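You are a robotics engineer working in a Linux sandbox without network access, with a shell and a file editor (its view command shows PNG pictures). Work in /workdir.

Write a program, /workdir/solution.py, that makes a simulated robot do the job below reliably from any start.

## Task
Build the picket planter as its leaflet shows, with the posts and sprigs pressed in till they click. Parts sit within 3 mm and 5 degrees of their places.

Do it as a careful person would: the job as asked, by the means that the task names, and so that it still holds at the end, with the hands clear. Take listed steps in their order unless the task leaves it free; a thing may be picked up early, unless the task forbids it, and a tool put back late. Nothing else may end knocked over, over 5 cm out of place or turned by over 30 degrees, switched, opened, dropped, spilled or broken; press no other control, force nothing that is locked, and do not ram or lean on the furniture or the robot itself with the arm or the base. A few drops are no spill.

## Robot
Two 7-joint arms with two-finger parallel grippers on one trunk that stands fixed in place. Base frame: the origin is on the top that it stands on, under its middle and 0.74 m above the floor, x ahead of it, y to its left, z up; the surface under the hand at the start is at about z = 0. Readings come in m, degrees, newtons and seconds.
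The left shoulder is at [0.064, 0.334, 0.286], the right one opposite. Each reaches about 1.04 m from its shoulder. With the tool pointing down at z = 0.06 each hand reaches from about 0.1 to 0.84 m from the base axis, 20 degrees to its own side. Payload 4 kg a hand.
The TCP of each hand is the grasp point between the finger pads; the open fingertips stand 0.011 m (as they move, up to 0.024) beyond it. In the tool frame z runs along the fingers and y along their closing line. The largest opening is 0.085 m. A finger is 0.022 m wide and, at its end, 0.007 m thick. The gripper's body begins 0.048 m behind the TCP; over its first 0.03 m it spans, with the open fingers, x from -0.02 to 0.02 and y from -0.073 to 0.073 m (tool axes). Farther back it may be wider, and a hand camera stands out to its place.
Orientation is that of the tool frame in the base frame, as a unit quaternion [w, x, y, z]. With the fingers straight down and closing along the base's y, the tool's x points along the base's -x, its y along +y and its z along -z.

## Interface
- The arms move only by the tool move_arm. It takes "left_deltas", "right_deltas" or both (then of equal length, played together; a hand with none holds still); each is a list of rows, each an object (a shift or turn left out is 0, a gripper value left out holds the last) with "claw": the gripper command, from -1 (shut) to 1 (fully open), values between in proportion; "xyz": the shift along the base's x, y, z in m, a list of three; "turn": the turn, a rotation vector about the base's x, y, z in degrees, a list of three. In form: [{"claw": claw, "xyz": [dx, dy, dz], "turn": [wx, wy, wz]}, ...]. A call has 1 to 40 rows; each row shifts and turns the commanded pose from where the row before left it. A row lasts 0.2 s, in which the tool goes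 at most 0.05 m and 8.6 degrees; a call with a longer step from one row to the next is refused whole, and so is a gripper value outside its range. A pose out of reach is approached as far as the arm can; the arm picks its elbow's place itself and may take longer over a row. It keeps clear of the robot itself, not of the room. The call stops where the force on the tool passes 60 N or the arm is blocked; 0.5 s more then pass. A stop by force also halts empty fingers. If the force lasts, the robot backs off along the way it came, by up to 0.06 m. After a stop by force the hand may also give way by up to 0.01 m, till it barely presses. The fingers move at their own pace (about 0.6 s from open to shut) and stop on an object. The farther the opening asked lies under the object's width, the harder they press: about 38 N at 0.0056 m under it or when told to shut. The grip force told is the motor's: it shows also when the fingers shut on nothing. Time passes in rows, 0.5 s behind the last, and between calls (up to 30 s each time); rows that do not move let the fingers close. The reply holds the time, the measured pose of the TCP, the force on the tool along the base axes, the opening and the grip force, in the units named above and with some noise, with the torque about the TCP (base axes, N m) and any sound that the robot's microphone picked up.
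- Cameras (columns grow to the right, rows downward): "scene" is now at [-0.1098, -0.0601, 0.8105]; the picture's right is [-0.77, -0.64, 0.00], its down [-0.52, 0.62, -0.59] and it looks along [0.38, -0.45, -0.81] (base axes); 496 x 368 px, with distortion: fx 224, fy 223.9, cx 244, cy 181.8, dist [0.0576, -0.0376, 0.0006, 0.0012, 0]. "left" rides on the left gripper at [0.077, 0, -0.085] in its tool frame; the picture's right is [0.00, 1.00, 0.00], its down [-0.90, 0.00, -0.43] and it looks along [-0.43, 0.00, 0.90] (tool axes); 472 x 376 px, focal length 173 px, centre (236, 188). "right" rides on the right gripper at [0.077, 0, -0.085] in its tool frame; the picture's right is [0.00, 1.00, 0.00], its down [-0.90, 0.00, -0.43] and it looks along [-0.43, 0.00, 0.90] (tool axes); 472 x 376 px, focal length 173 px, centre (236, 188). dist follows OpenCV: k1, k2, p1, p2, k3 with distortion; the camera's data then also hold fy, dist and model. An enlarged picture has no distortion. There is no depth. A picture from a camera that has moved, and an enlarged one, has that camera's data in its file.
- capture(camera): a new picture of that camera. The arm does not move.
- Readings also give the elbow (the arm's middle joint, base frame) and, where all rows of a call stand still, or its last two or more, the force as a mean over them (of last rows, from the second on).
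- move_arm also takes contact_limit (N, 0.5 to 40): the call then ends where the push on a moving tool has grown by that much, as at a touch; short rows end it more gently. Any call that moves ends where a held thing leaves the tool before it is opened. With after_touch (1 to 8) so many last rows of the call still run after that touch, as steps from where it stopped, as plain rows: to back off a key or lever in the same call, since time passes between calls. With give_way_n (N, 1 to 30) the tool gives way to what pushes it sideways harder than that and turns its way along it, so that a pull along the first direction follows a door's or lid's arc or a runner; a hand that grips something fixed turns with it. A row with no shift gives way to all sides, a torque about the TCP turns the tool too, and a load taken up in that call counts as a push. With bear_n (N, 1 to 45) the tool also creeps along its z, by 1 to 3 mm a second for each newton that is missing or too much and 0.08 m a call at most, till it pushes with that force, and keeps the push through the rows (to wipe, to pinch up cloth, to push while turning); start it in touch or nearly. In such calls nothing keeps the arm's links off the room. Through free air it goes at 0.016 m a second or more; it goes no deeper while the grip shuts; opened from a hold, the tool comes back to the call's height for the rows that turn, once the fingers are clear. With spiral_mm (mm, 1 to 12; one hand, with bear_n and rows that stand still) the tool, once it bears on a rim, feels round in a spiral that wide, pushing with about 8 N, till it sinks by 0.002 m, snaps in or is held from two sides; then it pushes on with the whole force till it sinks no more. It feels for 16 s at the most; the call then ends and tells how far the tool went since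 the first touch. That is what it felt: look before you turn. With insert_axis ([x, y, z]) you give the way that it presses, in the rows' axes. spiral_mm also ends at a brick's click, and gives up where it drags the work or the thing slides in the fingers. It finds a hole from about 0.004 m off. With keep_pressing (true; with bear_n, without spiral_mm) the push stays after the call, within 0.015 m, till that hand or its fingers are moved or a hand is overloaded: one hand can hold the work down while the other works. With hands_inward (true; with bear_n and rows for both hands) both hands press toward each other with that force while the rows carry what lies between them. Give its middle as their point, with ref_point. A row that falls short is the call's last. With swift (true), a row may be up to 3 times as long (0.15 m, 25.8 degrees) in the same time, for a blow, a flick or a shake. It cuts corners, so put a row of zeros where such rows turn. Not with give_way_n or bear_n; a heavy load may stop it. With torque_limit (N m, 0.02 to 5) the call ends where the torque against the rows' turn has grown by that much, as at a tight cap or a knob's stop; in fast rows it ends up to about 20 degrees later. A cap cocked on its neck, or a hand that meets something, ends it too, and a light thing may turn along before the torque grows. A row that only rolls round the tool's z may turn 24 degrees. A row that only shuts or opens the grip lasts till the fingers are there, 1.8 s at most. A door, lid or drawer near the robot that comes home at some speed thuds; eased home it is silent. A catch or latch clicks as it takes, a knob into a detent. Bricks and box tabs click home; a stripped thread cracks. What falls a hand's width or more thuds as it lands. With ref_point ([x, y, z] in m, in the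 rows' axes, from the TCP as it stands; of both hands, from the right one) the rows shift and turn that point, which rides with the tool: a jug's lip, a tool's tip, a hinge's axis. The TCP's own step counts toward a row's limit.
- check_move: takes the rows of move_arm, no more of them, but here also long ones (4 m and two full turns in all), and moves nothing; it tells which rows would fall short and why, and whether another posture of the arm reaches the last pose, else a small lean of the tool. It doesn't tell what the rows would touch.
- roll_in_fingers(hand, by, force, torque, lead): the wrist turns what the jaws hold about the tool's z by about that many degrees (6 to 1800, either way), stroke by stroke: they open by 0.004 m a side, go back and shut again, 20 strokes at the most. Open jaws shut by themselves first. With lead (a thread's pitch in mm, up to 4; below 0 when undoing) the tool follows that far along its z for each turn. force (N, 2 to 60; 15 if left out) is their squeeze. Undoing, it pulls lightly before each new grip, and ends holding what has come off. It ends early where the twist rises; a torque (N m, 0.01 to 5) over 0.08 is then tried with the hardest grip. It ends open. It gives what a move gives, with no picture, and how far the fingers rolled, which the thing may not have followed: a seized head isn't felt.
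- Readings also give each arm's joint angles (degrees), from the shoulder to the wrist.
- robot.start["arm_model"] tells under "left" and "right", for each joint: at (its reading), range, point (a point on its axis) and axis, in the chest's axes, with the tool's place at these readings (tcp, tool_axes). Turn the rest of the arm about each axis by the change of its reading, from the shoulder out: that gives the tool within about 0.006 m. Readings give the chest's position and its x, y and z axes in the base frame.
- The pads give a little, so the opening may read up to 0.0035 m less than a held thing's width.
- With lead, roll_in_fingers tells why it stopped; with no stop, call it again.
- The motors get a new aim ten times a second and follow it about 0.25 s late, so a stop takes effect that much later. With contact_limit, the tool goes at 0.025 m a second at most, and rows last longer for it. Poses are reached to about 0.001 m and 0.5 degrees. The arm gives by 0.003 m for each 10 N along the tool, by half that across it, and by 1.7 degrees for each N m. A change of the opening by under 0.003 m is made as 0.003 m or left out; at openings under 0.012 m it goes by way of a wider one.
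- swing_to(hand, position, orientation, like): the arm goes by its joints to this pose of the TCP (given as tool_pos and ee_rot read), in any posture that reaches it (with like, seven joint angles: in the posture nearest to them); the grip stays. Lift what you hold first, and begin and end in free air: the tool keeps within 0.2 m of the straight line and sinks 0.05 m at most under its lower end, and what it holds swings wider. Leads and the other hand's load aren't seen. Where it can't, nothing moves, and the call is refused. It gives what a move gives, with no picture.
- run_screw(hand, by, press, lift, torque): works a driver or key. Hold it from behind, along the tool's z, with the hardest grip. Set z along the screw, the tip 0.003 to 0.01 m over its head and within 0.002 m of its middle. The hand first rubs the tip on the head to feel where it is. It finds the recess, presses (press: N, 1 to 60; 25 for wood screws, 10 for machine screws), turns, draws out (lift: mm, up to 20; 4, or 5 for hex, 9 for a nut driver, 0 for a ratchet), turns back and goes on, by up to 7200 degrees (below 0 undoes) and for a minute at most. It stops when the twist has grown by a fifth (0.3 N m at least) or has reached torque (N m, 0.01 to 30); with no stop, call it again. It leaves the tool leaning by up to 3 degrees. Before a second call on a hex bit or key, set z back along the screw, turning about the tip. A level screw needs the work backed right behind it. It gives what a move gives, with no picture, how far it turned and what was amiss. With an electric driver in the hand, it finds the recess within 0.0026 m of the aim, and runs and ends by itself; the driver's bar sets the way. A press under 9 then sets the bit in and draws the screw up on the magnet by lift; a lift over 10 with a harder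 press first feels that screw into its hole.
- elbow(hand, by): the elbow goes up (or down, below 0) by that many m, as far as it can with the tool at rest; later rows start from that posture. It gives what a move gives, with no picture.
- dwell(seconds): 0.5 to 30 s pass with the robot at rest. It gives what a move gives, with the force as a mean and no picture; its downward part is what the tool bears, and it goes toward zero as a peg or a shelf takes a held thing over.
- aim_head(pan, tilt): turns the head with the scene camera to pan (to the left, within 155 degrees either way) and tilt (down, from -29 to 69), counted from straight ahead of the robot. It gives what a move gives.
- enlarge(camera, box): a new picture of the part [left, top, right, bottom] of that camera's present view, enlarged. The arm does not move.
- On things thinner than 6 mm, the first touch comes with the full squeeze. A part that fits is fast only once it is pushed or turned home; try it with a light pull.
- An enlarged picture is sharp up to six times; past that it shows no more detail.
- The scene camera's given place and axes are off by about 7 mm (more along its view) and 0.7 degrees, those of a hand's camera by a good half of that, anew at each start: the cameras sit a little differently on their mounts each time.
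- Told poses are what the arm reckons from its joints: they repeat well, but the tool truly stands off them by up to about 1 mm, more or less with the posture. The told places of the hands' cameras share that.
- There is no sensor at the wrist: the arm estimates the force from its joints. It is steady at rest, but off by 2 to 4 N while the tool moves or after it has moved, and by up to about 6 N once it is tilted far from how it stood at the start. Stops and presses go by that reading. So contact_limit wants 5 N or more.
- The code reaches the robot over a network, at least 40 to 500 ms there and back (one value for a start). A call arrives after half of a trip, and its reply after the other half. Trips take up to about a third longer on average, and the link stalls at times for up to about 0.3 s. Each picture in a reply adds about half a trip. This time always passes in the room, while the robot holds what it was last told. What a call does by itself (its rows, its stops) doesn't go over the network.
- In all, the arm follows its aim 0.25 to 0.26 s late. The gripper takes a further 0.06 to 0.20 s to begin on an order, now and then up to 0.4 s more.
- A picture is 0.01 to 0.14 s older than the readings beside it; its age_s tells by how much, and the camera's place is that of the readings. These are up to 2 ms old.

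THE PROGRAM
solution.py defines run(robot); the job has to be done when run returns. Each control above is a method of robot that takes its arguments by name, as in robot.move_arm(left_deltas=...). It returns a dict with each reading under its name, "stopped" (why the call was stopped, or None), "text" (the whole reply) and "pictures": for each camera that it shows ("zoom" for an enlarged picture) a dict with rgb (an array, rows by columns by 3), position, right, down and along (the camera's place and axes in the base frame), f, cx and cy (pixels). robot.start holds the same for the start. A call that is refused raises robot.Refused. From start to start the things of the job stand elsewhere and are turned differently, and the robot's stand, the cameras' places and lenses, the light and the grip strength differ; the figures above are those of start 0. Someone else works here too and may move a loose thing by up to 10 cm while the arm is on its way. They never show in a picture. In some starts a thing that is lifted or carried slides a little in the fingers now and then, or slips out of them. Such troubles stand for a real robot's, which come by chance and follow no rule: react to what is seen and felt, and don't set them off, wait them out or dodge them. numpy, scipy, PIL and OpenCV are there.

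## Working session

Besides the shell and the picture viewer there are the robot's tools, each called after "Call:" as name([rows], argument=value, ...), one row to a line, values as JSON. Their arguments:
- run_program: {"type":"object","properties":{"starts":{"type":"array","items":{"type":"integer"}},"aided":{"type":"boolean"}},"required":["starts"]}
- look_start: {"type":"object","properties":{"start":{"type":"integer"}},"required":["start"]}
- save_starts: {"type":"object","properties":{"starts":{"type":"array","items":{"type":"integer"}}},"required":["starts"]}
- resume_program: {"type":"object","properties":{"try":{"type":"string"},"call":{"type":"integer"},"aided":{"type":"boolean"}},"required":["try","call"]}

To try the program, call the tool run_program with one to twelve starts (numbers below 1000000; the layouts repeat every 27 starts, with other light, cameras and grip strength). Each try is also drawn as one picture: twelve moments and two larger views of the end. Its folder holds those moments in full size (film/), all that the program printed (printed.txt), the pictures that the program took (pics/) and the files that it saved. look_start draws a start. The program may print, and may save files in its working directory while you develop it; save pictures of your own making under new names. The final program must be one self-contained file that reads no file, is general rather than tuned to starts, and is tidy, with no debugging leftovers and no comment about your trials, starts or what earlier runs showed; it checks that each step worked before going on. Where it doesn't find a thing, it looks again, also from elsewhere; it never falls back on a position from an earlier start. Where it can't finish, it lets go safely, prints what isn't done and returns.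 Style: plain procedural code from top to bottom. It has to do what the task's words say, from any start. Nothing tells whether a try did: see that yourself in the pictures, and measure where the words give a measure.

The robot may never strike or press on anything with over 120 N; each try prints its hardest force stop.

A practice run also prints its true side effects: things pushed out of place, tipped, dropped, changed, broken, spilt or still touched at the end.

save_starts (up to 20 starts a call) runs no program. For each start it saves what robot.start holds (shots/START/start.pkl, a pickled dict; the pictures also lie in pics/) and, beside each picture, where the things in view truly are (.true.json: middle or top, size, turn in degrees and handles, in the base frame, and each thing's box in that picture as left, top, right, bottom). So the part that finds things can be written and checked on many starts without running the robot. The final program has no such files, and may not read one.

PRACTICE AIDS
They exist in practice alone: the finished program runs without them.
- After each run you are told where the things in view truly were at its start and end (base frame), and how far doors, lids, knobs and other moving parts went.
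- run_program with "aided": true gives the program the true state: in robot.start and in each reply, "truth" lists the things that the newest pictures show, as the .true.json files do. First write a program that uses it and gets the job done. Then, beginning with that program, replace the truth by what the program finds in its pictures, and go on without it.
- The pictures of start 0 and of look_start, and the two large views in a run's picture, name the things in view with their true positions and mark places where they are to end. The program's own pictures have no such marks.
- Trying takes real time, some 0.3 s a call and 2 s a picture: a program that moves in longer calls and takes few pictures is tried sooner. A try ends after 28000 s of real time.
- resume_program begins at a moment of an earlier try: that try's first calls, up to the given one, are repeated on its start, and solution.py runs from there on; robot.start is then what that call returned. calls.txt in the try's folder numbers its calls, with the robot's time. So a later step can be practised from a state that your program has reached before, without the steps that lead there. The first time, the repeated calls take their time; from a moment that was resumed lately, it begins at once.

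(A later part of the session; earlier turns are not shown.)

Call:
run_program(starts=[43,49,51,52,33,72,27,28,30,31,34,40], aided=true)

```text
start 43: the program ran to its end; ended at 2200 s after 810 calls; force stops 0; side effects: none; picture: runs/034_start43/film.png
truly, at the start (base frame, m): planter base middle [0.273, -0.151, 0.026], turned -90.0 degrees; fence panel middle [0.245, 0.071, 0.053], turned -81.0 degrees; fence panel middle [0.294, 0.079, 0.053], turned -81.0 degrees; fence panel middle [0.344, 0.087, 0.053], turned -81.0 degrees; fence panel middle [0.393, 0.095, 0.053], turned -81.0 degrees; corner post middle [0.18, 0.124, 0.058], turned -81.0 degrees; corner post middle [0.187, 0.082, 0.058], turned -81.0 degrees; corner post middle [0.194, 0.041, 0.058], turned -81.0 degrees; corner post middle [0.201, -0.001, 0.058], turned -81.0 degrees; tall mandarin sprig middle [0.459, -0.414, 0.017], turned 81.0 degrees; blossom sprig middle [0.381, -0.452, 0.018], turned -76.0 degrees; blossom sprig middle [0.219, -0.435, 0.018], turned -123.0 degrees; short mandarin sprig middle [0.402, -0.159, 0.025], turned 147.0 degrees; short mandarin sprig middle [0.116, -0.131, 0.025], turned 162.0 degrees; short mandarin sprig middle [0.457, -0.261, 0.025], turned 43.0 degrees; short mandarin sprig middle [0.492, -0.15, 0.025], turned 144.0 degrees
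truly, at the end (base frame, m): planter base middle [0.273, -0.151, 0.026], turned -90.0 degrees; fence panel middle [0.346, -0.151, 0.068], turned -90.0 degrees; fence panel middle [0.273, -0.079, 0.068], turned 0.0 degrees; fence panel middle [0.273, -0.224, 0.068], turned 0.0 degrees; fence panel middle [0.202, -0.152, 0.068], turned -90.0 degrees; corner post middle [0.345, -0.079, 0.057], turned -89.0 degrees; corner post middle [0.346, -0.223, 0.057], turned 1.0 degrees; corner post middle [0.202, -0.224, 0.057], turned 90.0 degrees; corner post middle [0.201, -0.08, 0.057], turned -179.0 degrees; tall mandarin sprig middle [0.273, -0.151, 0.129], turned -170.0 degrees; blossom sprig middle [0.273, -0.097, 0.113], turned -22.0 degrees; blossom sprig middle [0.274, -0.205, 0.113], turned -179.0 degrees; short mandarin sprig middle [0.32, -0.124, 0.11], turned -147.0 degrees; short mandarin sprig middle [0.32, -0.178, 0.11], turned -108.0 degrees; short mandarin sprig middle [0.227, -0.178, 0.11], turned 134.0 degrees; short mandarin sprig middle [0.226, -0.124, 0.11], turned 7.0 degrees
0.4] [-0.2   0.19  0.01]
   #730 move_arm t=1985 stopped=stopped in row 18 (right hand): touch snap
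PICK #733 t=1988 real=4227 short Rt-84/45 cost 3.3 give 0.000 [ 399.  -207.4   26.3] [ 149.8   88.7 -167.4]
  refit #738 short [ 398.8 -206.6   27.7] [ 151.4   88.9 -165.7] 0.76 err [0.  0.3 1.1] tilt 91/91
  refit #741 short [ 397.8 -207.3   25.5] [-147.6   89.7 -105.2] 0.64 err [-0.5  0.1  0.4] tilt 91/90
  one view 0.61
PASS #746 t=2025 real=4276 Ll-90/26
   #755 swing_to REFUSED it found no way there; nothing moved [ -8. -47. -24. 104.  85.  46.  70.] [-25. -21. -38.  99. 109.  -4.  81.]
  grip #768 [-1.2  1.5 -0.1] [0.  1.5 0.5] True share 0.64 op 0.0228 err [-0.5  0.5  0.1] tilt 95/95
PASS #773 t=2078 real=4368 Rt0/45
  grip #781 [0.3 2.  2.6] [-0.  -0.2  0.8] True share 0.67 op 0.0044 err [ 0.  -1.3  2.4] tilt 40/41
SET #786 t=2113 real=4430 12 Rt0/45
  grip #794 [-1.1 -1.  -1.5] [-0.   0.4 -0.5] True share 0.58 op 0.0228 err [-0.9  1.1  1.8] tilt 1/1
  aim [ 273.4 -151.5    0. ] [90.3  0.   0. ] to go [ 16.8   7.7 -98.3] [ 0.3 -0.6 -0. ]
  grip #798 [ 2.  -1.  -0.6] [ 0.  -1.1 -0.7] True share 0.51 op 0.0296 err [-0.2  1.2  0.1] tilt 1/1
  aim [ 273.3 -150.2    0. ] [90.  0.  0.] to go [  0.7   0.  -29.6] [1.  0.7 0. ]
   creep [1.  0.2 0.4] [-0.15  0.08  0.  ]
   creep [-0.8  0.3 -0.2] [-0.26  0.05  0.  ]
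   #801 move_arm t=2181 stopped=stopped in row 18 (right hand): touch snap
The planter is built.
TIMES robot {'swing_to': 1942, 'enlarge': 123, 'move_arm': 1348} own {'make_view': 7, 'find_way': 50, 'rate_postures': 170, 'outlooks': 20, 'close_up': 131, 'climb': 29, 'find_edges': 10, 'fit_shape': 798, 'fit_part': 206, 'first_survey': 337, 'place_options': 87, 'choose_pick': 153, 'refit': 48, 'fit_share': 3, 'pick_up': 778, 'next_step': 3540, 'fit_held': 37, 'sight_part': 384, 'creep': 196, 'set_in': 2020, 'feel_for_hole': 47, 'is_seated': 21, 'plan_pass': 6, 'pass_over': 549, 'take_stock': 192, 'recover': 437}
TRUE base err [0.3 0.8 0. ] tilt 0/0 ['err [-0.7  0.8 -0. ] tilt 0/0', 'err [ 0.2  0.8 -0. ] tilt 0/0', 'err [ 0.2  1.8 -0. ] tilt 0/0', 'err [-0.7  1.8 -0. ] tilt 0/0', 'err [-0.7  1.8 -0.5] tilt 0/0', 'err [ 0.3  1.8 -0.5] tilt 0/0', 'err [-0.7  0.8 -0.5] tilt 0/0', 'err [ 0.2  0.8 -0.5] tilt 0/0', 'err [0.3 0.8 0.5] tilt 0/0', 'err [0.3 0.8 0.5] tilt 0/0', 'err [-0.7  0.8  0.5] tilt 0/0', 'err [0.5 0.8 0.5] tilt 0/0', 'err [0.  0.8 0.5] tilt 0/0', 'err [0.  0.8 0.5] tilt 0/0', 'err [-0.5  0.8  0.5] tilt 0/0']
END built 15 calls 810 t 2200

start 49: the program ran to its end; ended at 1763 s after 672 calls; force stops 0; side effects: none; picture: runs/034_start49/film.png
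truly, at the start (base frame, m): planter base middle [0.28, -0.53, 0.026], turned -90.0 degrees; fence panel middle [0.241, -0.331, 0.053], turned -93.0 degrees; fence panel middle [0.29, -0.334, 0.053], turned -93.0 degrees; fence panel middle [0.34, -0.336, 0.053], turned -93.0 degrees; fence panel middle [0.39, -0.339, 0.053], turned -93.0 degrees; corner post middle [0.189, -0.266, 0.058], turned -93.0 degrees; corner post middle [0.187, -0.308, 0.058], turned -93.0 degrees; corner post middle [0.185, -0.35, 0.058], turned -93.0 degrees; corner post middle [0.182, -0.391, 0.058], turned -93.0 degrees; tall mandarin sprig middle [0.121, -0.631, 0.017], turned -165.0 degrees; blossom sprig middle [0.487, -0.642, 0.027], turned 130.0 degrees; blossom sprig middle [0.466, -0.84, 0.018], turned -102.0 degrees; short mandarin sprig middle [0.513, -0.745, 0.025], turned -45.0 degrees; short mandarin sprig middle [0.267, -0.826, 0.025], turned -57.0 degrees; short mandarin sprig middle [0.067, -0.683, 0.021], turned -29.0 degrees; short mandarin sprig middle [0.461, -0.534, 0.025], turned -130.0 degrees
truly, at the end (base frame, m): planter base middle [0.28, -0.53, 0.026], turned -89.0 degrees; fence panel middle [0.279, -0.459, 0.068], turned -179.0 degrees; fence panel middle [0.352, -0.529, 0.068], turned 91.0 degrees; fence panel middle [0.281, -0.603, 0.068], turned -179.0 degrees; fence panel middle [0.207, -0.532, 0.068], turned -89.0 degrees; corner post middle [0.351, -0.457, 0.057], turned -89.0 degrees; corner post middle [0.207, -0.459, 0.057], turned -179.0 degrees; corner post middle [0.209, -0.603, 0.057], turned -179.0 degrees; corner post middle [0.353, -0.601, 0.057], turned -179.0 degrees; tall mandarin sprig middle [0.28, -0.53, 0.129], turned -56.0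 degrees; blossom sprig middle [0.279, -0.476, 0.113], turned 160.0 degrees; blossom sprig middle [0.281, -0.584, 0.113], turned 166.0 degrees; short mandarin sprig middle [0.327, -0.556, 0.11], turned 92.0 degrees; short mandarin sprig middle [0.327, -0.502, 0.11], turned 24.0 degrees; short mandarin sprig middle [0.233, -0.504, 0.11], turned -16.0 degrees; short mandarin sprig middle [0.234, -0.558, 0.11], turned 149.0 degrees
.9 0.1 0.4] [-0.  -0.2  0.2] True share 0.49 op 0.0228 err [ 0.  -0.5  1.5] tilt 1/0
  aim [ 280.1 -531.7    0. ] [90.7  0.   0. ] to go [  0.5   0.4 -30. ] [ 0.   0.2 -0. ]
   creep [-0.3 -0.5  0.8] [-0.15 -0.36 -0.  ]
   creep [ 0.5  0.3 -0.2] [0.01 0.44 0.01]
   #614 move_arm t=1587 stopped=stopped in row 17 (right hand): touch snap
PICK #617 t=1591 real=3299 short Rl-105/26 cost 3.2 give 0.000 [ 329.5 -781.4   26.5] [-162.2   89.5  -18.9]
  refit #623 short [ 330.5 -781.2   25. ] [  78.1   89.8 -138.6] 0.71 err [-0.3 -2.7 -0.2] tilt 91/90
  refit #626 short [ 329.6 -780.6   27.3] [  43.2   88.7 -174. ] 0.70 err [-0.7 -2.6  0.5] tilt 91/91
  one view 0.73
PASS #631 t=1641 real=3369 Lt-48/45
  grip #638 [-1.6  0.2 -1.5] [-0.   1.3 -0.4] True share 0.63 op 0.0044 err [-0.4 -0.4 -0.4] tilt 84/85
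SET #643 t=1669 real=3424 14 Lt-48/45
  grip #650 [ 1.9 -0.3  1.4] [-0.  -1.   0.3] True share 0.58 op 0.0224 err [ 0.4 -1.3  1.6] tilt 2/1
  aim [ 280.1 -530.9    0. ] [90.6  0.   0. ] to go [ -16.1  -10.5 -101.9] [ 1.  -0.2 -0. ]
  grip #654 [0.2 0.6 1.1] [-0.  -0.3  0.5] True share 0.51 op 0.0304 err [ 0.5 -1.1  1.4] tilt 1/1
  aim [ 280.2 -531.2    0. ] [90.5  0.   0. ] to go [ -0.6  -1.4 -30.8] [ 0.5  0.1 -0. ]
   creep [-0.2  0.   0.3] [-0.14  0.18 -0.42]
   creep [-0.7  0.1 -0.8] [ 0.09 -0.25  0.11]
   #657 move_arm t=1735 stopped=stopped in row 18 (left hand): touch 
   #662 move_arm t=1741 stopped=- snap
The planter is built.
TIMES robot {'swing_to': 1260, 'enlarge': 132, 'move_arm': 1270} own {'make_view': 7, 'find_way': 21, 'rate_postures': 107, 'outlooks': 17, 'close_up': 140, 'climb': 19, 'find_edges': 9, 'fit_shape': 655, 'fit_part': 157, 'first_survey': 332, 'place_options': 56, 'choose_pick': 140, 'refit': 25, 'fit_share': 3, 'pick_up': 719, 'next_step': 3303, 'fit_held': 36, 'sight_part': 470, 'creep': 195, 'feel_for_hole': 9, 'set_in': 1775, 'is_seated': 16, 'plan_pass': 8, 'pass_over': 626}
TRUE base err [ 0.2 -1.2  0. ] tilt 0/0 ['err [-0.2 -1.6 -0. ] tilt 0/0', 'err [ 0.6 -1.6 -0. ] tilt 0/0', 'err [ 0.6 -0.9 -0. ] tilt 0/0', 'err [-0.1 -0.9 -0. ] tilt 0/0', 'err [ 1.2  0.1 -0.5] tilt 0/0', 'err [-0.1 -0.2 -0.5] tilt 0/0', 'err [ 0.2 -1.6 -0.5] tilt 0/0', 'err [ 0.6 -0.2 -0.5] tilt 0/0', 'err [ 0.2 -1.2  0.5] tilt 0/0', 'err [ 0.7 -1.2  0.5] tilt 0/0', 'err [-0.3 -1.2  0.5] tilt 0/0', 'err [ 0.2 -0.6  0.5] tilt 0/0', 'err [-0.3 -0.6  0.5] tilt 0/0', 'err [ 0.2 -1.8  0.5] tilt 0/0', 'err [-0.3 -1.8  0.5] tilt 0/0']
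END built 15 calls 672 t 1763

start 51: the program ran to its end; ended at 1995 s after 695 calls; force stops 0; side effects: none; picture: runs/034_start51/film.png
truly, at the start (base frame, m): planter base middle [0.24, -0.529, 0.026], turned -90.0 degrees; fence panel middle [0.3, -0.306, 0.053], turned -94.0 degrees; fence panel middle [0.349, -0.31, 0.053], turned -94.0 degrees; fence panel middle [0.399, -0.313, 0.053], turned -94.0 degrees; fence panel middle [0.449, -0.316, 0.053], turned -94.0 degrees; corner post middle [0.249, -0.24, 0.058], turned -94.0 degrees; corner post middle [0.246, -0.282, 0.058], turned -94.0 degrees; corner post middle [0.243, -0.324, 0.058], turned -94.0 degrees; corner post middle [0.241, -0.366, 0.058], turned -94.0 degrees; tall mandarin sprig middle [0.482, -0.549, 0.017], turned -115.0 degrees; blossom sprig middle [0.178, -0.81, 0.018], turned 113.0 degrees; blossom sprig middle [0.315, -0.675, 0.089], turned 90.0 degrees; short mandarin sprig middle [0.083, -0.629, 0.023], turned 121.0 degrees; short mandarin sprig middle [0.359, -0.835, 0.025], turned -132.0 degrees; short mandarin sprig middle [0.465, -0.622, 0.025], turned 43.0 degrees; short mandarin sprig middle [0.469, -0.782, 0.025], turned 145.0 degrees
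truly, at the end (base frame, m): planter base middle [0.24, -0.529, 0.026], turned -90.0 degrees; fence panel middle [0.239, -0.457, 0.068], turned -179.0 degrees; fence panel middle [0.312, -0.529, 0.068], turned 90.0 degrees; fence panel middle [0.24, -0.602, 0.068], turned 0.0 degrees; fence panel middle [0.168, -0.53, 0.068], turned 91.0 degrees; corner post middle [0.168, -0.602, 0.057], turned 90.0 degrees; corner post middle [0.168, -0.458, 0.057], turned 90.0 degrees; corner post middle [0.312, -0.601, 0.057], turned 0.0 degrees; corner post middle [0.312, -0.457, 0.057], turned -90.0 degrees; tall mandarin sprig middle [0.24, -0.529, 0.129], turned -127.0 degrees; blossom sprig middle [0.24, -0.583, 0.113], turned 10.0 degrees; blossom sprig middle [0.24, -0.475, 0.113], turned -150.0 degrees; short mandarin sprig middle [0.193, -0.557, 0.11], turned -95.0 degrees; short mandarin sprig middle [0.287, -0.502, 0.11], turned -81.0 degrees; short mandarin sprig middle [0.193, -0.503, 0.11], turned 140.0 degrees; short mandarin sprig middle [0.287, -0.556, 0.11], turned -2.0 degrees
False share 0.31 op 0.0232 err [0.  0.2 2.2] tilt 0/0
  aim [ 239.9 -530.3    0. ] [90.5  0.   0. ] to go [ -0.7  -0.7 -29.7] [-0.1 -0.  -0. ]
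   creep [ 0.3 -0.8 -0.3] [ 0.02  0.01 -0.01]
   creep [-0.9  0.5  0.6] [ 0.02  0.01 -0.01]
   #646 move_arm t=1827 stopped=stopped in row 18 (right hand): touch snap
PICK #649 t=1831 real=3814 short Rl75/26 cost 3.0 give 0.000 [ 422.3 -883.1   32. ] [-43.5  84.2 173.8]
  refit #655 short [ 422.2 -881.5   34.5] [-45.8  85.7 171.1] 0.65 err [-0.3  1.1  3.7] tilt 91/94
  refit #658 short [ 421.7 -882.3   32.8] [-47.8  86.5 169.9] 0.62 err [-0.1  1.2  3.1] tilt 91/93
  one view 0.65
PASS #663 t=1875 real=3878 Lt-48/45
  grip #668 [4.5 2.  0.6] [-0.  -1.   0.7] True share 0.62 op 0.0048 err [-1.3  0.5  1.4] tilt 38/38
SET #673 t=1912 real=3948 14 Lt-48/45
  grip #678 [ 2.3  0.  -1.7] [ 0.  -1.  -0.3] True share 0.59 op 0.0228 err [ 0.2 -0.7  0.8] tilt 1/1
  aim [ 239.8 -530.4    0. ] [90.5  0.   0. ] to go [-15.9  -8.9 -98.5] [-1. -0.  0.]
  grip #682 [ 0.2 -0.1  1.9] [-0.   0.1 -0.4] True share 0.48 op 0.0304 err [ 0.5 -0.6  1.6] tilt 1/0
  aim [ 240.1 -530.2    0. ] [90.5  0.   0. ] to go [  0.7  -0.1 -31.1] [-0.1  0.5 -0. ]
   creep [ 0.3 -0.   0.7] [0.   0.13 0.08]
   creep [-0.3 -0.3 -1. ] [0.04 0.16 0.16]
   #685 move_arm t=1971 stopped=stopped in row 18 (left hand): touch snap
The planter is built.
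TIMES robot {'swing_to': 1469, 'enlarge': 192, 'move_arm': 1332, 'dwell': 3} own {'make_view': 7, 'find_way': 9, 'rate_postures': 130, 'outlooks': 21, 'close_up': 200, 'climb': 21, 'find_edges': 10, 'fit_shape': 694, 'fit_part': 190, 'first_survey': 278, 'place_options': 45, 'choose_pick': 196, 'refit': 48, 'fit_share': 3, 'pick_up': 882, 'next_step': 3399, 'lay_down': 73, 'fit_held': 36, 'sight_part': 435, 'creep': 191, 'set_in': 1717, 'feel_for_hole': 8, 'is_seated': 25, 'take_stock': 117, 'recover': 247, 'plan_pass': 4, 'pass_over': 509, 'seek_in_fingers': 25}
TRUE base err [ 0.1 -1.2 -0. ] tilt 0/0 ['err [ 0.7 -0.6 -0. ] tilt 0/0', 'err [-0.5 -0.6 -0. ] tilt 0/0', 'err [-0.5 -0.8 -0. ] tilt 0/0', 'err [ 0.7 -0.8 -0. ] tilt 0/0', 'err [ 0.1 -0.8 -0.5] tilt 0/0', 'err [ 0.7 -0.2 -0.5] tilt 0/0', 'err [ 0.1 -0.6 -0.5] tilt 0/0', 'err [ 0.5 -1.2 -0.5] tilt 0/0', 'err [ 0.1 -1.2  0.5] tilt 0/0', 'err [-0.4 -1.2  0.5] tilt 0/0', 'err [ 0.5 -1.2  0.5] tilt 0/0', 'err [ 0.1 -0.6  0.5] tilt 0/0', 'err [ 0.1 -0.8  0.5] tilt 0/0', 'err [ 0.5 -0.6  0.5] tilt 0/0', 'err [-0.4 -0.8  0.5] tilt 0/0']
END built 15 calls 695 t 1995

start 52: the program ran to its end; ended at 1806 s after 699 calls; force stops 0; side effects: none; picture: runs/034_start52/film.png
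truly, at the start (base frame, m): planter base middle [0.28, -0.13, 0.026], turned -90.0 degrees; fence panel middle [0.171, 0.083, 0.053], turned -86.0 degrees; fence panel middle [0.221, 0.086, 0.053], turned -86.0 degrees; fence panel middle [0.271, 0.09, 0.053], turned -86.0 degrees; fence panel middle [0.321, 0.093, 0.053], turned -86.0 degrees; corner post middle [0.112, 0.142, 0.058], turned -86.0 degrees; corner post middle [0.115, 0.1, 0.058], turned -86.0 degrees; corner post middle [0.118, 0.058, 0.058], turned -86.0 degrees; corner post middle [0.12, 0.016, 0.058], turned -86.0 degrees; tall mandarin sprig middle [0.437, -0.228, 0.017], turned 28.0 degrees; blossom sprig middle [0.306, -0.465, 0.018], turned -86.0 degrees; blossom sprig middle [0.226, -0.427, 0.018], turned -67.0 degrees; short mandarin sprig middle [0.435, -0.412, 0.025], turned 72.0 degrees; short mandarin sprig middle [0.052, -0.157, 0.025], turned -167.0 degrees; short mandarin sprig middle [0.451, -0.115, 0.025], turned 61.0 degrees; short mandarin sprig middle [0.508, -0.281, 0.027], turned -76.0 degrees
truly, at the end (base frame, m): planter base middle [0.28, -0.13, 0.026], turned -90.0 degrees; fence panel middle [0.279, -0.058, 0.068], turned 1.0 degrees; fence panel middle [0.28, -0.202, 0.068], turned -180.0 degrees; fence panel middle [0.352, -0.128, 0.068], turned -90.0 degrees; fence panel middle [0.207, -0.131, 0.068], turned 90.0 degrees; corner post middle [0.351, -0.057, 0.057], turned 90.0 degrees; corner post middle [0.208, -0.202, 0.057], turned 90.0 degrees; corner post middle [0.207, -0.058, 0.057], turned 90.0 degrees; tall mandarin sprig middle [0.28, -0.13, 0.129], turned 135.0 degrees; blossom sprig middle [0.279, -0.076, 0.113], turned 122.0 degrees; blossom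 sprig middle [0.28, -0.184, 0.113], turned 34.0 degrees; short mandarin sprig middle [0.326, -0.102, 0.11], turned 101.0 degrees; short mandarin sprig middle [0.327, -0.156, 0.11], turned -157.0 degrees; short mandarin sprig middle [0.233, -0.157, 0.11], turned -66.0 degrees; short mandarin sprig middle [0.233, -0.103, 0.11], turned 25.0 degrees
1630 stopped=- snap
PICK #643 t=1633 real=3534 short Rl105/26 cost 1.6 give 0.000 [ 359.  -392.3   26.9] [146.7  88.7 161.5]
  refit #646 short [ 358.7 -391.1   29.6] [151.   88.3 165.9] 0.69 err [0.5 0.4 2.3] tilt 91/92
  refit #649 short [ 358.9 -391.8   28.5] [149.8  88.4 164.6] 0.68 err [ 0.7 -0.1  1.4] tilt 91/92
  one view 0.69
PASS #654 t=1670 real=3591 Lt-12/45
  grip #661 [1.3 0.7 0.8] [-0.   0.1 -0. ] True share 0.61 op 0.0045 err [-0.4  1.2  0.7] tilt 62/62
SET #666 t=1697 real=3642 14 Lt-12/45
   #668 swing_to REFUSED it found no way there; nothing moved [-37.  43. -81. 114. -18.  27. 153.] [   3.   48.  -77.   88. -110.  -30.   88.]
   #670 swing_to REFUSED it found no way there; nothing moved [-17.  46. -80. 101. -57.  -2. 114.] [   3.   48.  -77.   88. -110.  -30.   88.]
  grip #678 [ 0.4 -0.7  0.7] [ 0.  -0.3 -0.1] True share 0.54 op 0.0225 err [-0.5  0.9  2.6] tilt 0/0
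  aim [ 278.6 -128.9    0. ] [90.2  0.   0. ] to go [ -16.2   -8.8 -101.1] [ 0.1 -0.   0. ]
  grip #682 [-0.8  0.3  0. ] [0.  0.2 0.2] True share 0.49 op 0.0295 err [-0.3  0.1  2.4] tilt 0/0
  aim [ 278.8 -128.9    0. ] [90.2  0.   0. ] to go [  0.9   0.4 -28.9] [-0.2  0.1  0. ]
   creep [0.8 0.3 0.5] [ 0.19 -0.08 -0.  ]
   creep [-0.8 -0.3 -0.4] [-0.3   0.02  0.04]
   #685 move_arm t=1776 stopped=stopped in row 17 (left hand): touch 
   #689 move_arm t=1780 stopped=- snap
The planter is built.
TIMES robot {'swing_to': 1411, 'enlarge': 106, 'move_arm': 1246} own {'make_view': 7, 'find_way': 28, 'rate_postures': 174, 'outlooks': 16, 'close_up': 113, 'climb': 24, 'find_edges': 8, 'fit_shape': 737, 'fit_part': 208, 'first_survey': 343, 'place_options': 72, 'choose_pick': 166, 'refit': 55, 'fit_share': 4, 'pick_up': 831, 'next_step': 3350, 'fit_held': 41, 'sight_part': 439, 'creep': 194, 'set_in': 1899, 'feel_for_hole': 11, 'is_seated': 17, 'lay_down': 34, 'plan_pass': 4, 'pass_over': 386, 'take_stock': 79, 'recover': 109}
TRUE base err [-1.2  1.1 -0. ] tilt 0/0 ['err [-0.9  0.3 -0. ] tilt 0/0', 'err [-0.5  0.3 -0. ] tilt 0/0', 'err [-0.5  0.8 -0. ] tilt 0/0', 'err [-0.9  0.8 -0. ] tilt 0/0', 'err [-0.2  1.8 -0.5] tilt 0/0', 'err [-0.9  1.1 -0.5] tilt 0/0', 'err [-1.2 -0.7 -0.5] tilt 0/0', 'err [-0.5  1.1 -0.5] tilt 0/0', 'err [-1.2  1.1  0.5] tilt 0/0', 'err [-1.   1.1  0.5] tilt 0/0', 'err [-0.4  1.1  0.5] tilt 0/0', 'err [-1.1  0.9  0.5] tilt 0/0', 'err [-0.9  0.9  0.5] tilt 0/0', 'err [-1.3  0.2  0.5] tilt 0/0', 'err [-0.5  0.2  0.5] tilt 0/0']
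END built 15 calls 699 t 1806

start 33: the program ran to its end; ended at 1823 s after 668 calls; force stops 0; side effects: none; picture: runs/034_start33/film.png
truly, at the start (base frame, m): planter base middle [0.279, -0.121, 0.026], turned -175.0 degrees; fence panel middle [0.319, 0.083, 0.053], turned -92.0 degrees; fence panel middle [0.369, 0.081, 0.053], turned -92.0 degrees; fence panel middle [0.419, 0.079, 0.053], turned -92.0 degrees; fence panel middle [0.469, 0.077, 0.053], turned -92.0 degrees; corner post middle [0.266, 0.148, 0.058], turned -92.0 degrees; corner post middle [0.265, 0.106, 0.058], turned -92.0 degrees; corner post middle [0.263, 0.064, 0.058], turned -92.0 degrees; corner post middle [0.262, 0.022, 0.058], turned -92.0 degrees; tall mandarin sprig middle [0.499, -0.335, 0.017], turned -18.0 degrees; blossom sprig middle [0.144, -0.322, 0.017], turned 165.0 degrees; blossom sprig middle [0.021, -0.143, 0.018], turned 170.0 degrees; short mandarin sprig middle [0.488, -0.158, 0.025], turned 137.0 degrees; short mandarin sprig middle [0.465, -0.117, 0.025], turned -31.0 degrees; short mandarin sprig middle [0.186, -0.405, 0.025], turned -81.0 degrees; short mandarin sprig middle [0.227, -0.454, 0.025], turned -97.0 degrees
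truly, at the end (base frame, m): planter base middle [0.28, -0.121, 0.026], turned -175.0 degrees; fence panel middle [0.286, -0.193, 0.068], turned -175.0 degrees; fence panel middle [0.352, -0.116, 0.068], turned 95.0 degrees; fence panel middle [0.274, -0.05, 0.068], turned -175.0 degrees; fence panel middle [0.208, -0.127, 0.068], turned -86.0 degrees; corner post middle [0.202, -0.056, 0.057], turned 95.0 degrees; corner post middle [0.346, -0.043, 0.057], turned -175.0 degrees; corner post middle [0.358, -0.187, 0.057], turned -85.0 degrees; corner post middle [0.214, -0.199, 0.057], turned 93.0 degrees; tall mandarin sprig middle [0.28, -0.121, 0.129], turned 112.0 degrees; blossom sprig middle [0.226, -0.126, 0.113], turned -43.0 degrees; blossom sprig middle [0.334, -0.117, 0.113], turned -36.0 degrees; short mandarin sprig middle [0.257, -0.17, 0.11], turned 117.0 degrees; short mandarin sprig middle [0.249, -0.077, 0.11], turned 165.0 degrees; short mandarin sprig middle [0.303, -0.072, 0.11], turned 49.0 degrees; short mandarin sprig middle [0.311, -0.166, 0.11], turned -98.0 degrees
4 0.6 0. ] [-0.  -0.1  0.2] True share 0.42 op 0.0228 err [ 0.2 -0.3  1.4] tilt 1/0
  aim [ 280.1 -122.1    0. ] [4.5 0.  0. ] to go [ -0.    0.4 -28.9] [ 0.   0.2 -0. ]
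   creep [-0.2 -0.3  0.8] [-0.01 -0.2   0.  ]
   creep [ 0.6  0.8 -0.5] [0.3  0.29 0.01]
   #615 move_arm t=1659 stopped=stopped in row 18 (left hand): touch snap
PICK #618 t=1662 real=3492 short Ll-90/26 cost 2.2 give 0.000 [ 304.5 -460.    23.9] [   5.1   89.4 -171.3]
  refit #621 short [ 305.7 -461.1   28.1] [  -0.4   88.5 -176.6] 0.81 err [-0.6 -1.8  1. ] tilt 91/92
  refit #624 short [ 305.7 -460.5   29.5] [  -1.3   87.9 -177.7] 0.55 err [-0.6 -1.5  1.6] tilt 91/92
  one view 0.63
PASS #629 t=1702 real=3548 Rt-12/45
  grip #635 [-0.2 -1.1 -0.9] [-0.   0.5 -0.4] True share 0.60 op 0.0048 err [-0.6  0.5  0.2] tilt 55/56
SET #640 t=1722 real=3587 14 Rt-12/45
  grip #649 [0.9 0.9 2.3] [-0.  -0.6  0. ] True share 0.54 op 0.0220 err [ 0.1 -0.7  1.7] tilt 1/1
  aim [ 281.1 -121.8    0. ] [4.5 0.  0. ] to go [  -8.8   17.1 -102.2] [-0.5 -0.3 -0. ]
  grip #653 [-0.  -0.8  0.2] [ 0.  -0.1 -0.3] True share 0.44 op 0.0292 err [-0.2  0.2  1.3] tilt 1/0
  aim [ 281.  -121.6    0. ] [4.4 0.  0. ] to go [ -0.1   0.8 -29.8] [-0.1  0.1  0. ]
   creep [0.8 0.2 0.5] [ 0.1  -0.08 -0.  ]
   creep [-0.3  0.1 -0.3] [ 0.1  -0.08 -0.  ]
   #656 move_arm t=1801 stopped=stopped in row 18 (right hand): touch 
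   #659 move_arm t=1805 stopped=- snap
The planter is built.
TIMES robot {'swing_to': 1354, 'enlarge': 108, 'move_arm': 1250} own {'make_view': 6, 'find_way': 37, 'rate_postures': 188, 'outlooks': 16, 'close_up': 115, 'climb': 20, 'find_edges': 8, 'fit_shape': 669, 'fit_part': 171, 'first_survey': 328, 'place_options': 81, 'choose_pick': 214, 'refit': 36, 'fit_share': 4, 'pick_up': 801, 'next_step': 3466, 'fit_held': 38, 'sight_part': 477, 'creep': 192, 'feel_for_hole': 73, 'set_in': 2030, 'is_seated': 20, 'plan_pass': 4, 'pass_over': 339, 'lay_down': 38}
TRUE base err [ 1.  -0.6  0. ] tilt 0/0 ['err [ 0.7  0.1 -0. ] tilt 0/0', 'err [ 0.3 -0.8 -0. ] tilt 0/0', 'err [ 1.3 -1.3 -0. ] tilt 0/0', 'err [ 1.7  0.7 -0. ] tilt 0/0', 'err [ 1.5  0.2 -0.5] tilt 0/0', 'err [ 1.2 -0.1 -0.5] tilt 0/0', 'err [ 0.5 -0.4 -0.5] tilt 0/0', 'err [ 0.8 -0.  -0.5] tilt 0/0', 'err [ 1.  -0.6  0.5] tilt 0/0', 'err [ 0.8 -0.4  0.5] tilt 0/0', 'err [1.2 0.3 0.5] tilt 0/0', 'err [ 1.3 -0.9  0.5] tilt 0/0', 'err [ 1.5 -0.   0.5] tilt 0/0', 'err [ 0.7 -0.3  0.5] tilt 0/0', 'err [ 0.5 -0.1  0.5] tilt 0/0']
END built 15 calls 668 t 1822

start 72: the program ran to its end; ended at 3402 s after 1029 calls; force stops 0; side effects: none; picture: runs/034_start72/film.png
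truly, at the start (base frame, m): planter base middle [0.245, -0.364, 0.026], turned -90.0 degrees; fence panel middle [0.307, -0.161, 0.053], turned -87.0 degrees; fence panel middle [0.357, -0.158, 0.053], turned -87.0 degrees; fence panel middle [0.407, -0.155, 0.053], turned -87.0 degrees; fence panel middle [0.457, -0.152, 0.053], turned -87.0 degrees; corner post middle [0.249, -0.102, 0.058], turned -87.0 degrees; corner post middle [0.251, -0.144, 0.058], turned -87.0 degrees; corner post middle [0.254, -0.186, 0.058], turned -87.0 degrees; corner post middle [0.256, -0.228, 0.058], turned -87.0 degrees; tall mandarin sprig middle [0.454, -0.409, 0.017], turned -102.0 degrees; blossom sprig middle [0.207, -0.662, 0.018], turned 91.0 degrees; blossom sprig middle [0.086, -0.523, 0.027], turned -138.0 degrees; short mandarin sprig middle [0.448, -0.517, 0.025], turned -143.0 degrees; short mandarin sprig middle [0.23, -0.595, 0.086], turned 90.0 degrees; short mandarin sprig middle [0.398, -0.662, 0.025], turned 62.0 degrees; short mandarin sprig middle [0.31, -0.642, 0.029], turned 30.0 degrees
truly, at the end (base frame, m): planter base middle [0.245, -0.366, 0.026], turned -90.0 degrees; fence panel middle [0.317, -0.367, 0.068], turned -91.0 degrees; fence panel middle [0.245, -0.439, 0.068], turned 180.0 degrees; fence panel middle [0.173, -0.366, 0.068], turned -90.0 degrees; fence panel middle [0.246, -0.294, 0.068], turned 0.0 degrees; corner post middle [0.316, -0.439, 0.057], turned 180.0 degrees; corner post middle [0.318, -0.295, 0.057], turned -180.0 degrees; corner post middle [0.174, -0.293, 0.057], turned 179.0 degrees; corner post middle [0.172, -0.437, 0.057], turned -91.0 degrees; tall mandarin sprig middle [0.245, -0.366, 0.129], turned 32.0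 degrees; blossom sprig middle [0.244, -0.42, 0.113], turned 72.0 degrees; blossom sprig middle [0.245, -0.312, 0.113], turned 59.0 degrees; short mandarin sprig middle [0.495, 0.032, 0.025], turned 35.0 degrees; short mandarin sprig middle [0.198, -0.339, 0.11], turned 77.0 degrees; short mandarin sprig middle [0.292, -0.339, 0.11], turned -42.0 degrees; short mandarin sprig middle [0.198, -0.393, 0.11], turned -165.0 degrees
7 -367.1    0. ] [89.5  0.   0. ] rack [ 355.8 -158.8    0. ] [3.7 0.  0. ] holder [ 264.1 -561.5    0. ] [0. 0. 0.] edge -0.736 missing ['short']
Trouble: no short was found.
RECOVER #974 t=3115 real=6070 left [0.3228, 0.3287, 0.6649] op 0.0228 gf 0 F [1.0, -2.9, 1.8] M [0.17, 0.42, 0.21] right [0.3722, -0.3657, 0.3426] op 0.0420 gf 0 F [-1.3, 0.2, -0.7] M [-0.17, -0.13, -0.16]
STOCK #986 t=3172 real=6152 base [ 245.4 -367.3    0. ] [89.4  0.   0. ] rack [ 355.6 -159.2    0. ] [3.3 0.  0. ] holder [ 265.4 -561.9    0. ] [0. 0. 0.] edge -0.736 missing ['short']
STOCK #999 t=3229 real=6250 base [ 244.7 -367.5    0. ] [89.7  0.   0. ] rack [ 355.8 -159.3    0. ] [3.3 0.  0. ] holder [ 263.9 -562.     0. ] [-0.  0.  0.] edge -0.736 missing ['short']
Trouble: no short was found.
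RECOVER #999 t=3229 real=6251 left [0.3228, 0.3286, 0.665] op 0.0228 gf 0 F [1.2, -2.9, 1.9] M [0.17, 0.4, 0.22] right [0.2739, -0.2227, 0.3269] op 0.0420 gf 0 F [1.3, -0.3, -1.4] M [-0.15, 0.2, -0.2]
STOCK #1013 t=3302 real=6340 base [ 245.5 -367.2    0. ] [89.3  0.   0. ] rack [ 356.4 -160.5    0. ] [3.2 0.  0. ] holder [ 264.4 -560.8    0. ] [0. 0. 0.] edge -0.736 missing ['short']
STOCK #1025 t=3361 real=6418 base [ 245.1 -367.5    0. ] [89.6  0.   0. ] rack [ 356.1 -160.5    0. ] [3.4 0.  0. ] holder [ 264.8 -560.9    0. ] [0.1 0.  0. ] edge -0.736 missing ['short']
Trouble: no short was found.
Not done, still to be set in: short
TIMES robot {'swing_to': 2570, 'enlarge': 259, 'move_arm': 1649, 'dwell': 7} own {'make_view': 20, 'find_way': 38, 'rate_postures': 130, 'outlooks': 48, 'close_up': 279, 'climb': 45, 'find_edges': 13, 'fit_shape': 1497, 'fit_part': 200, 'first_survey': 304, 'place_options': 69, 'choose_pick': 122, 'refit': 27, 'fit_share': 4, 'pick_up': 749, 'next_step': 3393, 'fit_held': 49, 'sight_part': 479, 'creep': 271, 'set_in': 1901, 'feel_for_hole': 160, 'take_stock': 973, 'recover': 2181, 'is_seated': 31, 'plan_pass': 5, 'pass_over': 585}
TRUE base err [ 0.1 -1.5 -0. ] tilt 0/0 ['err [ 0.6 -1.1 -0. ] tilt 0/0', 'err [-0.3 -1.1 -0. ] tilt 0/0', 'err [-0.3 -2.  -0. ] tilt 0/0', 'err [ 0.6 -2.  -0. ] tilt 0/0', 'err [-0.4 -0.5 -0.5] tilt 0/0', 'err [ 0.1 -1.  -0.5] tilt 0/0', 'err [ 0.1 -1.1 -0.5] tilt 0/0', 'err [-0.3 -1.6 -0.5] tilt 0/0', 'err [ 0.1 -1.5  0.5] tilt 0/0', 'err [ 0.5 -1.5  0.5] tilt 0/0', 'err [ 0.7 -1.5  0.5] tilt 0/0', 'err [ 0.6 -1.2  0.5] tilt 0/0', 'err [ 0.1 -1.9  0.5] tilt 0/0', 'err [ 0.1 -1.2  0.5] tilt 0/0']
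END built 14 calls 1029 t 3402

start 27: the program ran to its end; ended at 1696 s after 704 calls; force stops 0; side effects: none; picture: runs/034_start27/film.png
truly, at the start (base frame, m): planter base middle [0.22, -0.368, 0.026], turned -88.0 degrees; fence panel middle [0.177, -0.16, 0.053], turned -92.0 degrees; fence panel middle [0.227, -0.162, 0.053], turned -92.0 degrees; fence panel middle [0.277, -0.163, 0.053], turned -92.0 degrees; fence panel middle [0.326, -0.165, 0.053], turned -92.0 degrees; corner post middle [0.124, -0.095, 0.058], turned -92.0 degrees; corner post middle [0.122, -0.137, 0.058], turned -92.0 degrees; corner post middle [0.121, -0.179, 0.058], turned -92.0 degrees; corner post middle [0.12, -0.221, 0.058], turned -92.0 degrees; tall mandarin sprig middle [0.426, -0.255, 0.017], turned 169.0 degrees; blossom sprig middle [0.24, -0.643, 0.018], turned 85.0 degrees; blossom sprig middle [0.035, -0.521, 0.018], turned -148.0 degrees; short mandarin sprig middle [0.373, -0.369, 0.025], turned -14.0 degrees; short mandarin sprig middle [0.373, -0.663, 0.025], turned 57.0 degrees; short mandarin sprig middle [0.458, -0.57, 0.025], turned -17.0 degrees; short mandarin sprig middle [0.465, -0.362, 0.025], turned -48.0 degrees
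truly, at the end (base frame, m): planter base middle [0.219, -0.368, 0.026], turned -88.0 degrees; fence panel middle [0.292, -0.366, 0.068], turned -88.0 degrees; fence panel middle [0.216, -0.297, 0.068], turned -178.0 degrees; fence panel middle [0.222, -0.441, 0.068], turned -178.0 degrees; fence panel middle [0.147, -0.372, 0.068], turned -87.0 degrees; corner post middle [0.294, -0.438, 0.057], turned -177.0 degrees; corner post middle [0.145, -0.299, 0.057], turned 92.0 degrees; corner post middle [0.288, -0.294, 0.057], turned -88.0 degrees; corner post middle [0.15, -0.443, 0.057], turned 93.0 degrees; tall mandarin sprig middle [0.219, -0.368, 0.129], turned 97.0 degrees; blossom sprig middle [0.221, -0.422, 0.113], turned -98.0 degrees; blossom sprig middle [0.217, -0.314, 0.113], turned 53.0 degrees; short mandarin sprig middle [0.171, -0.343, 0.11], turned -109.0 degrees; short mandarin sprig middle [0.265, -0.34, 0.11], turned 91.0 degrees; short mandarin sprig middle [0.267, -0.394, 0.11], turned -83.0 degrees; short mandarin sprig middle [0.173, -0.397, 0.11], turned 105.0 degrees
  0.   0. ] to go [ -16.9   10.5 -101.9] [-0.  -1.2 -0. ]
  grip #642 [-1.1  0.9 -0.5] [0.  0.2 0.2] True share 0.48 op 0.0225 err [-0.4 -1.4  1.5] tilt 1/0
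  aim [ 219.1 -368.2    0. ] [92.2  0.   0. ] to go [ -0.    0.8 -29. ] [ 0.2 -0.2  0. ]
   creep [-0.5  0.  -0.1] [ 0.08 -0.27 -0.03]
   creep [-0.3  0.   0.5] [-0.33  0.12  0.02]
   #645 move_arm t=1535 stopped=stopped in row 18 (right hand): touch snap
PICK #648 t=1539 real=3307 short Rl-105/26 cost 2.3 give 0.000 [ 305.1 -625.4   28.5] [116.2  87.5 145.4]
  refit #654 short [ 306.4 -624.3   28.2] [107.3  87.9 137.2] 0.76 err [ 1.3 -0.9  1.1] tilt 91/92
  refit #657 short [ 306.  -624.6   27.1] [102.1  88.1 131.9] 0.67 err [ 1.  -1.1  0.3] tilt 91/91
  one view 0.61
PASS #662 t=1573 real=3355 Lt-24/45
  grip #671 [0.9 0.4 0.9] [0.  0.2 0.4] True share 0.72 op 0.0045 err [ 0.8  3.  -1. ] tilt 84/84
SET #676 t=1603 real=3419 14 Lt-24/45
  grip #684 [ 1.1  0.6 -0.7] [ 0.  -0.2 -0.1] True share 0.51 op 0.0228 err [0.  0.3 2.4] tilt 0/1
  aim [ 219.8 -368.3    0. ] [92.2  0.   0. ] to go [-16.5 -10.5 -98.8] [0.5 0.1 0. ]
  grip #688 [ 0.8  0.7 -0.9] [ 0.  -0.1 -0. ] True share 0.48 op 0.0303 err [0.2 0.2 0.7] tilt 0/0
  aim [ 219.9 -368.5    0. ] [92.2  0.   0. ] to go [ -0.3   0.3 -28.3] [-0.1  0.2  0. ]
   creep [ 0.2  0.7 -0. ] [-0.17  0.3  -0.  ]
   creep [ 0.3 -0.5  0.5] [ 0.06 -0.11 -0.11]
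   #693 move_arm t=1670 stopped=- snap
The planter is built.
TIMES robot {'swing_to': 1292, 'enlarge': 98, 'move_arm': 1275} own {'make_view': 9, 'find_way': 28, 'rate_postures': 135, 'outlooks': 18, 'close_up': 107, 'climb': 21, 'find_edges': 10, 'fit_shape': 619, 'fit_part': 170, 'first_survey': 343, 'place_options': 55, 'choose_pick': 142, 'refit': 50, 'fit_share': 3, 'pick_up': 761, 'next_step': 3270, 'fit_held': 35, 'sight_part': 411, 'creep': 184, 'set_in': 1906, 'feel_for_hole': 17, 'is_seated': 25, 'plan_pass': 7, 'pass_over': 425, 'press_from_above': 58}
TRUE base err [ 0.9 -0.5  0. ] tilt 0/0 ['err [ 0.7  0.4 -0. ] tilt 0/0', 'err [ 1.1  0.3 -0. ] tilt 0/0', 'err [ 0.2 -0.3 -0. ] tilt 0/0', 'err [ 0.8 -0.2 -0. ] tilt 0/0', 'err [ 1.   0.7 -0.5] tilt 0/0', 'err [ 0.7  0.6 -0.5] tilt 0/0', 'err [-0.1  0.3 -0.5] tilt 0/0', 'err [ 1.2  0.5 -0.5] tilt 0/0', 'err [ 0.9 -0.5  0.5] tilt 0/0', 'err [ 0.8 -0.5  0.5] tilt 0/0', 'err [ 1.  -0.4  0.5] tilt 0/0', 'err [ 1.2 -0.3  0.5] tilt 0/0', 'err [ 1.3 -0.3  0.5] tilt 0/0', 'err [0.7 0.4 0.5] tilt 0/0', 'err [0.6 0.3 0.5] tilt 0/0']
END built 15 calls 704 t 1696

start 28: the program ran to its end; ended at 1587 s after 655 calls; force stops 0; side effects: none; picture: runs/034_start28/film.png
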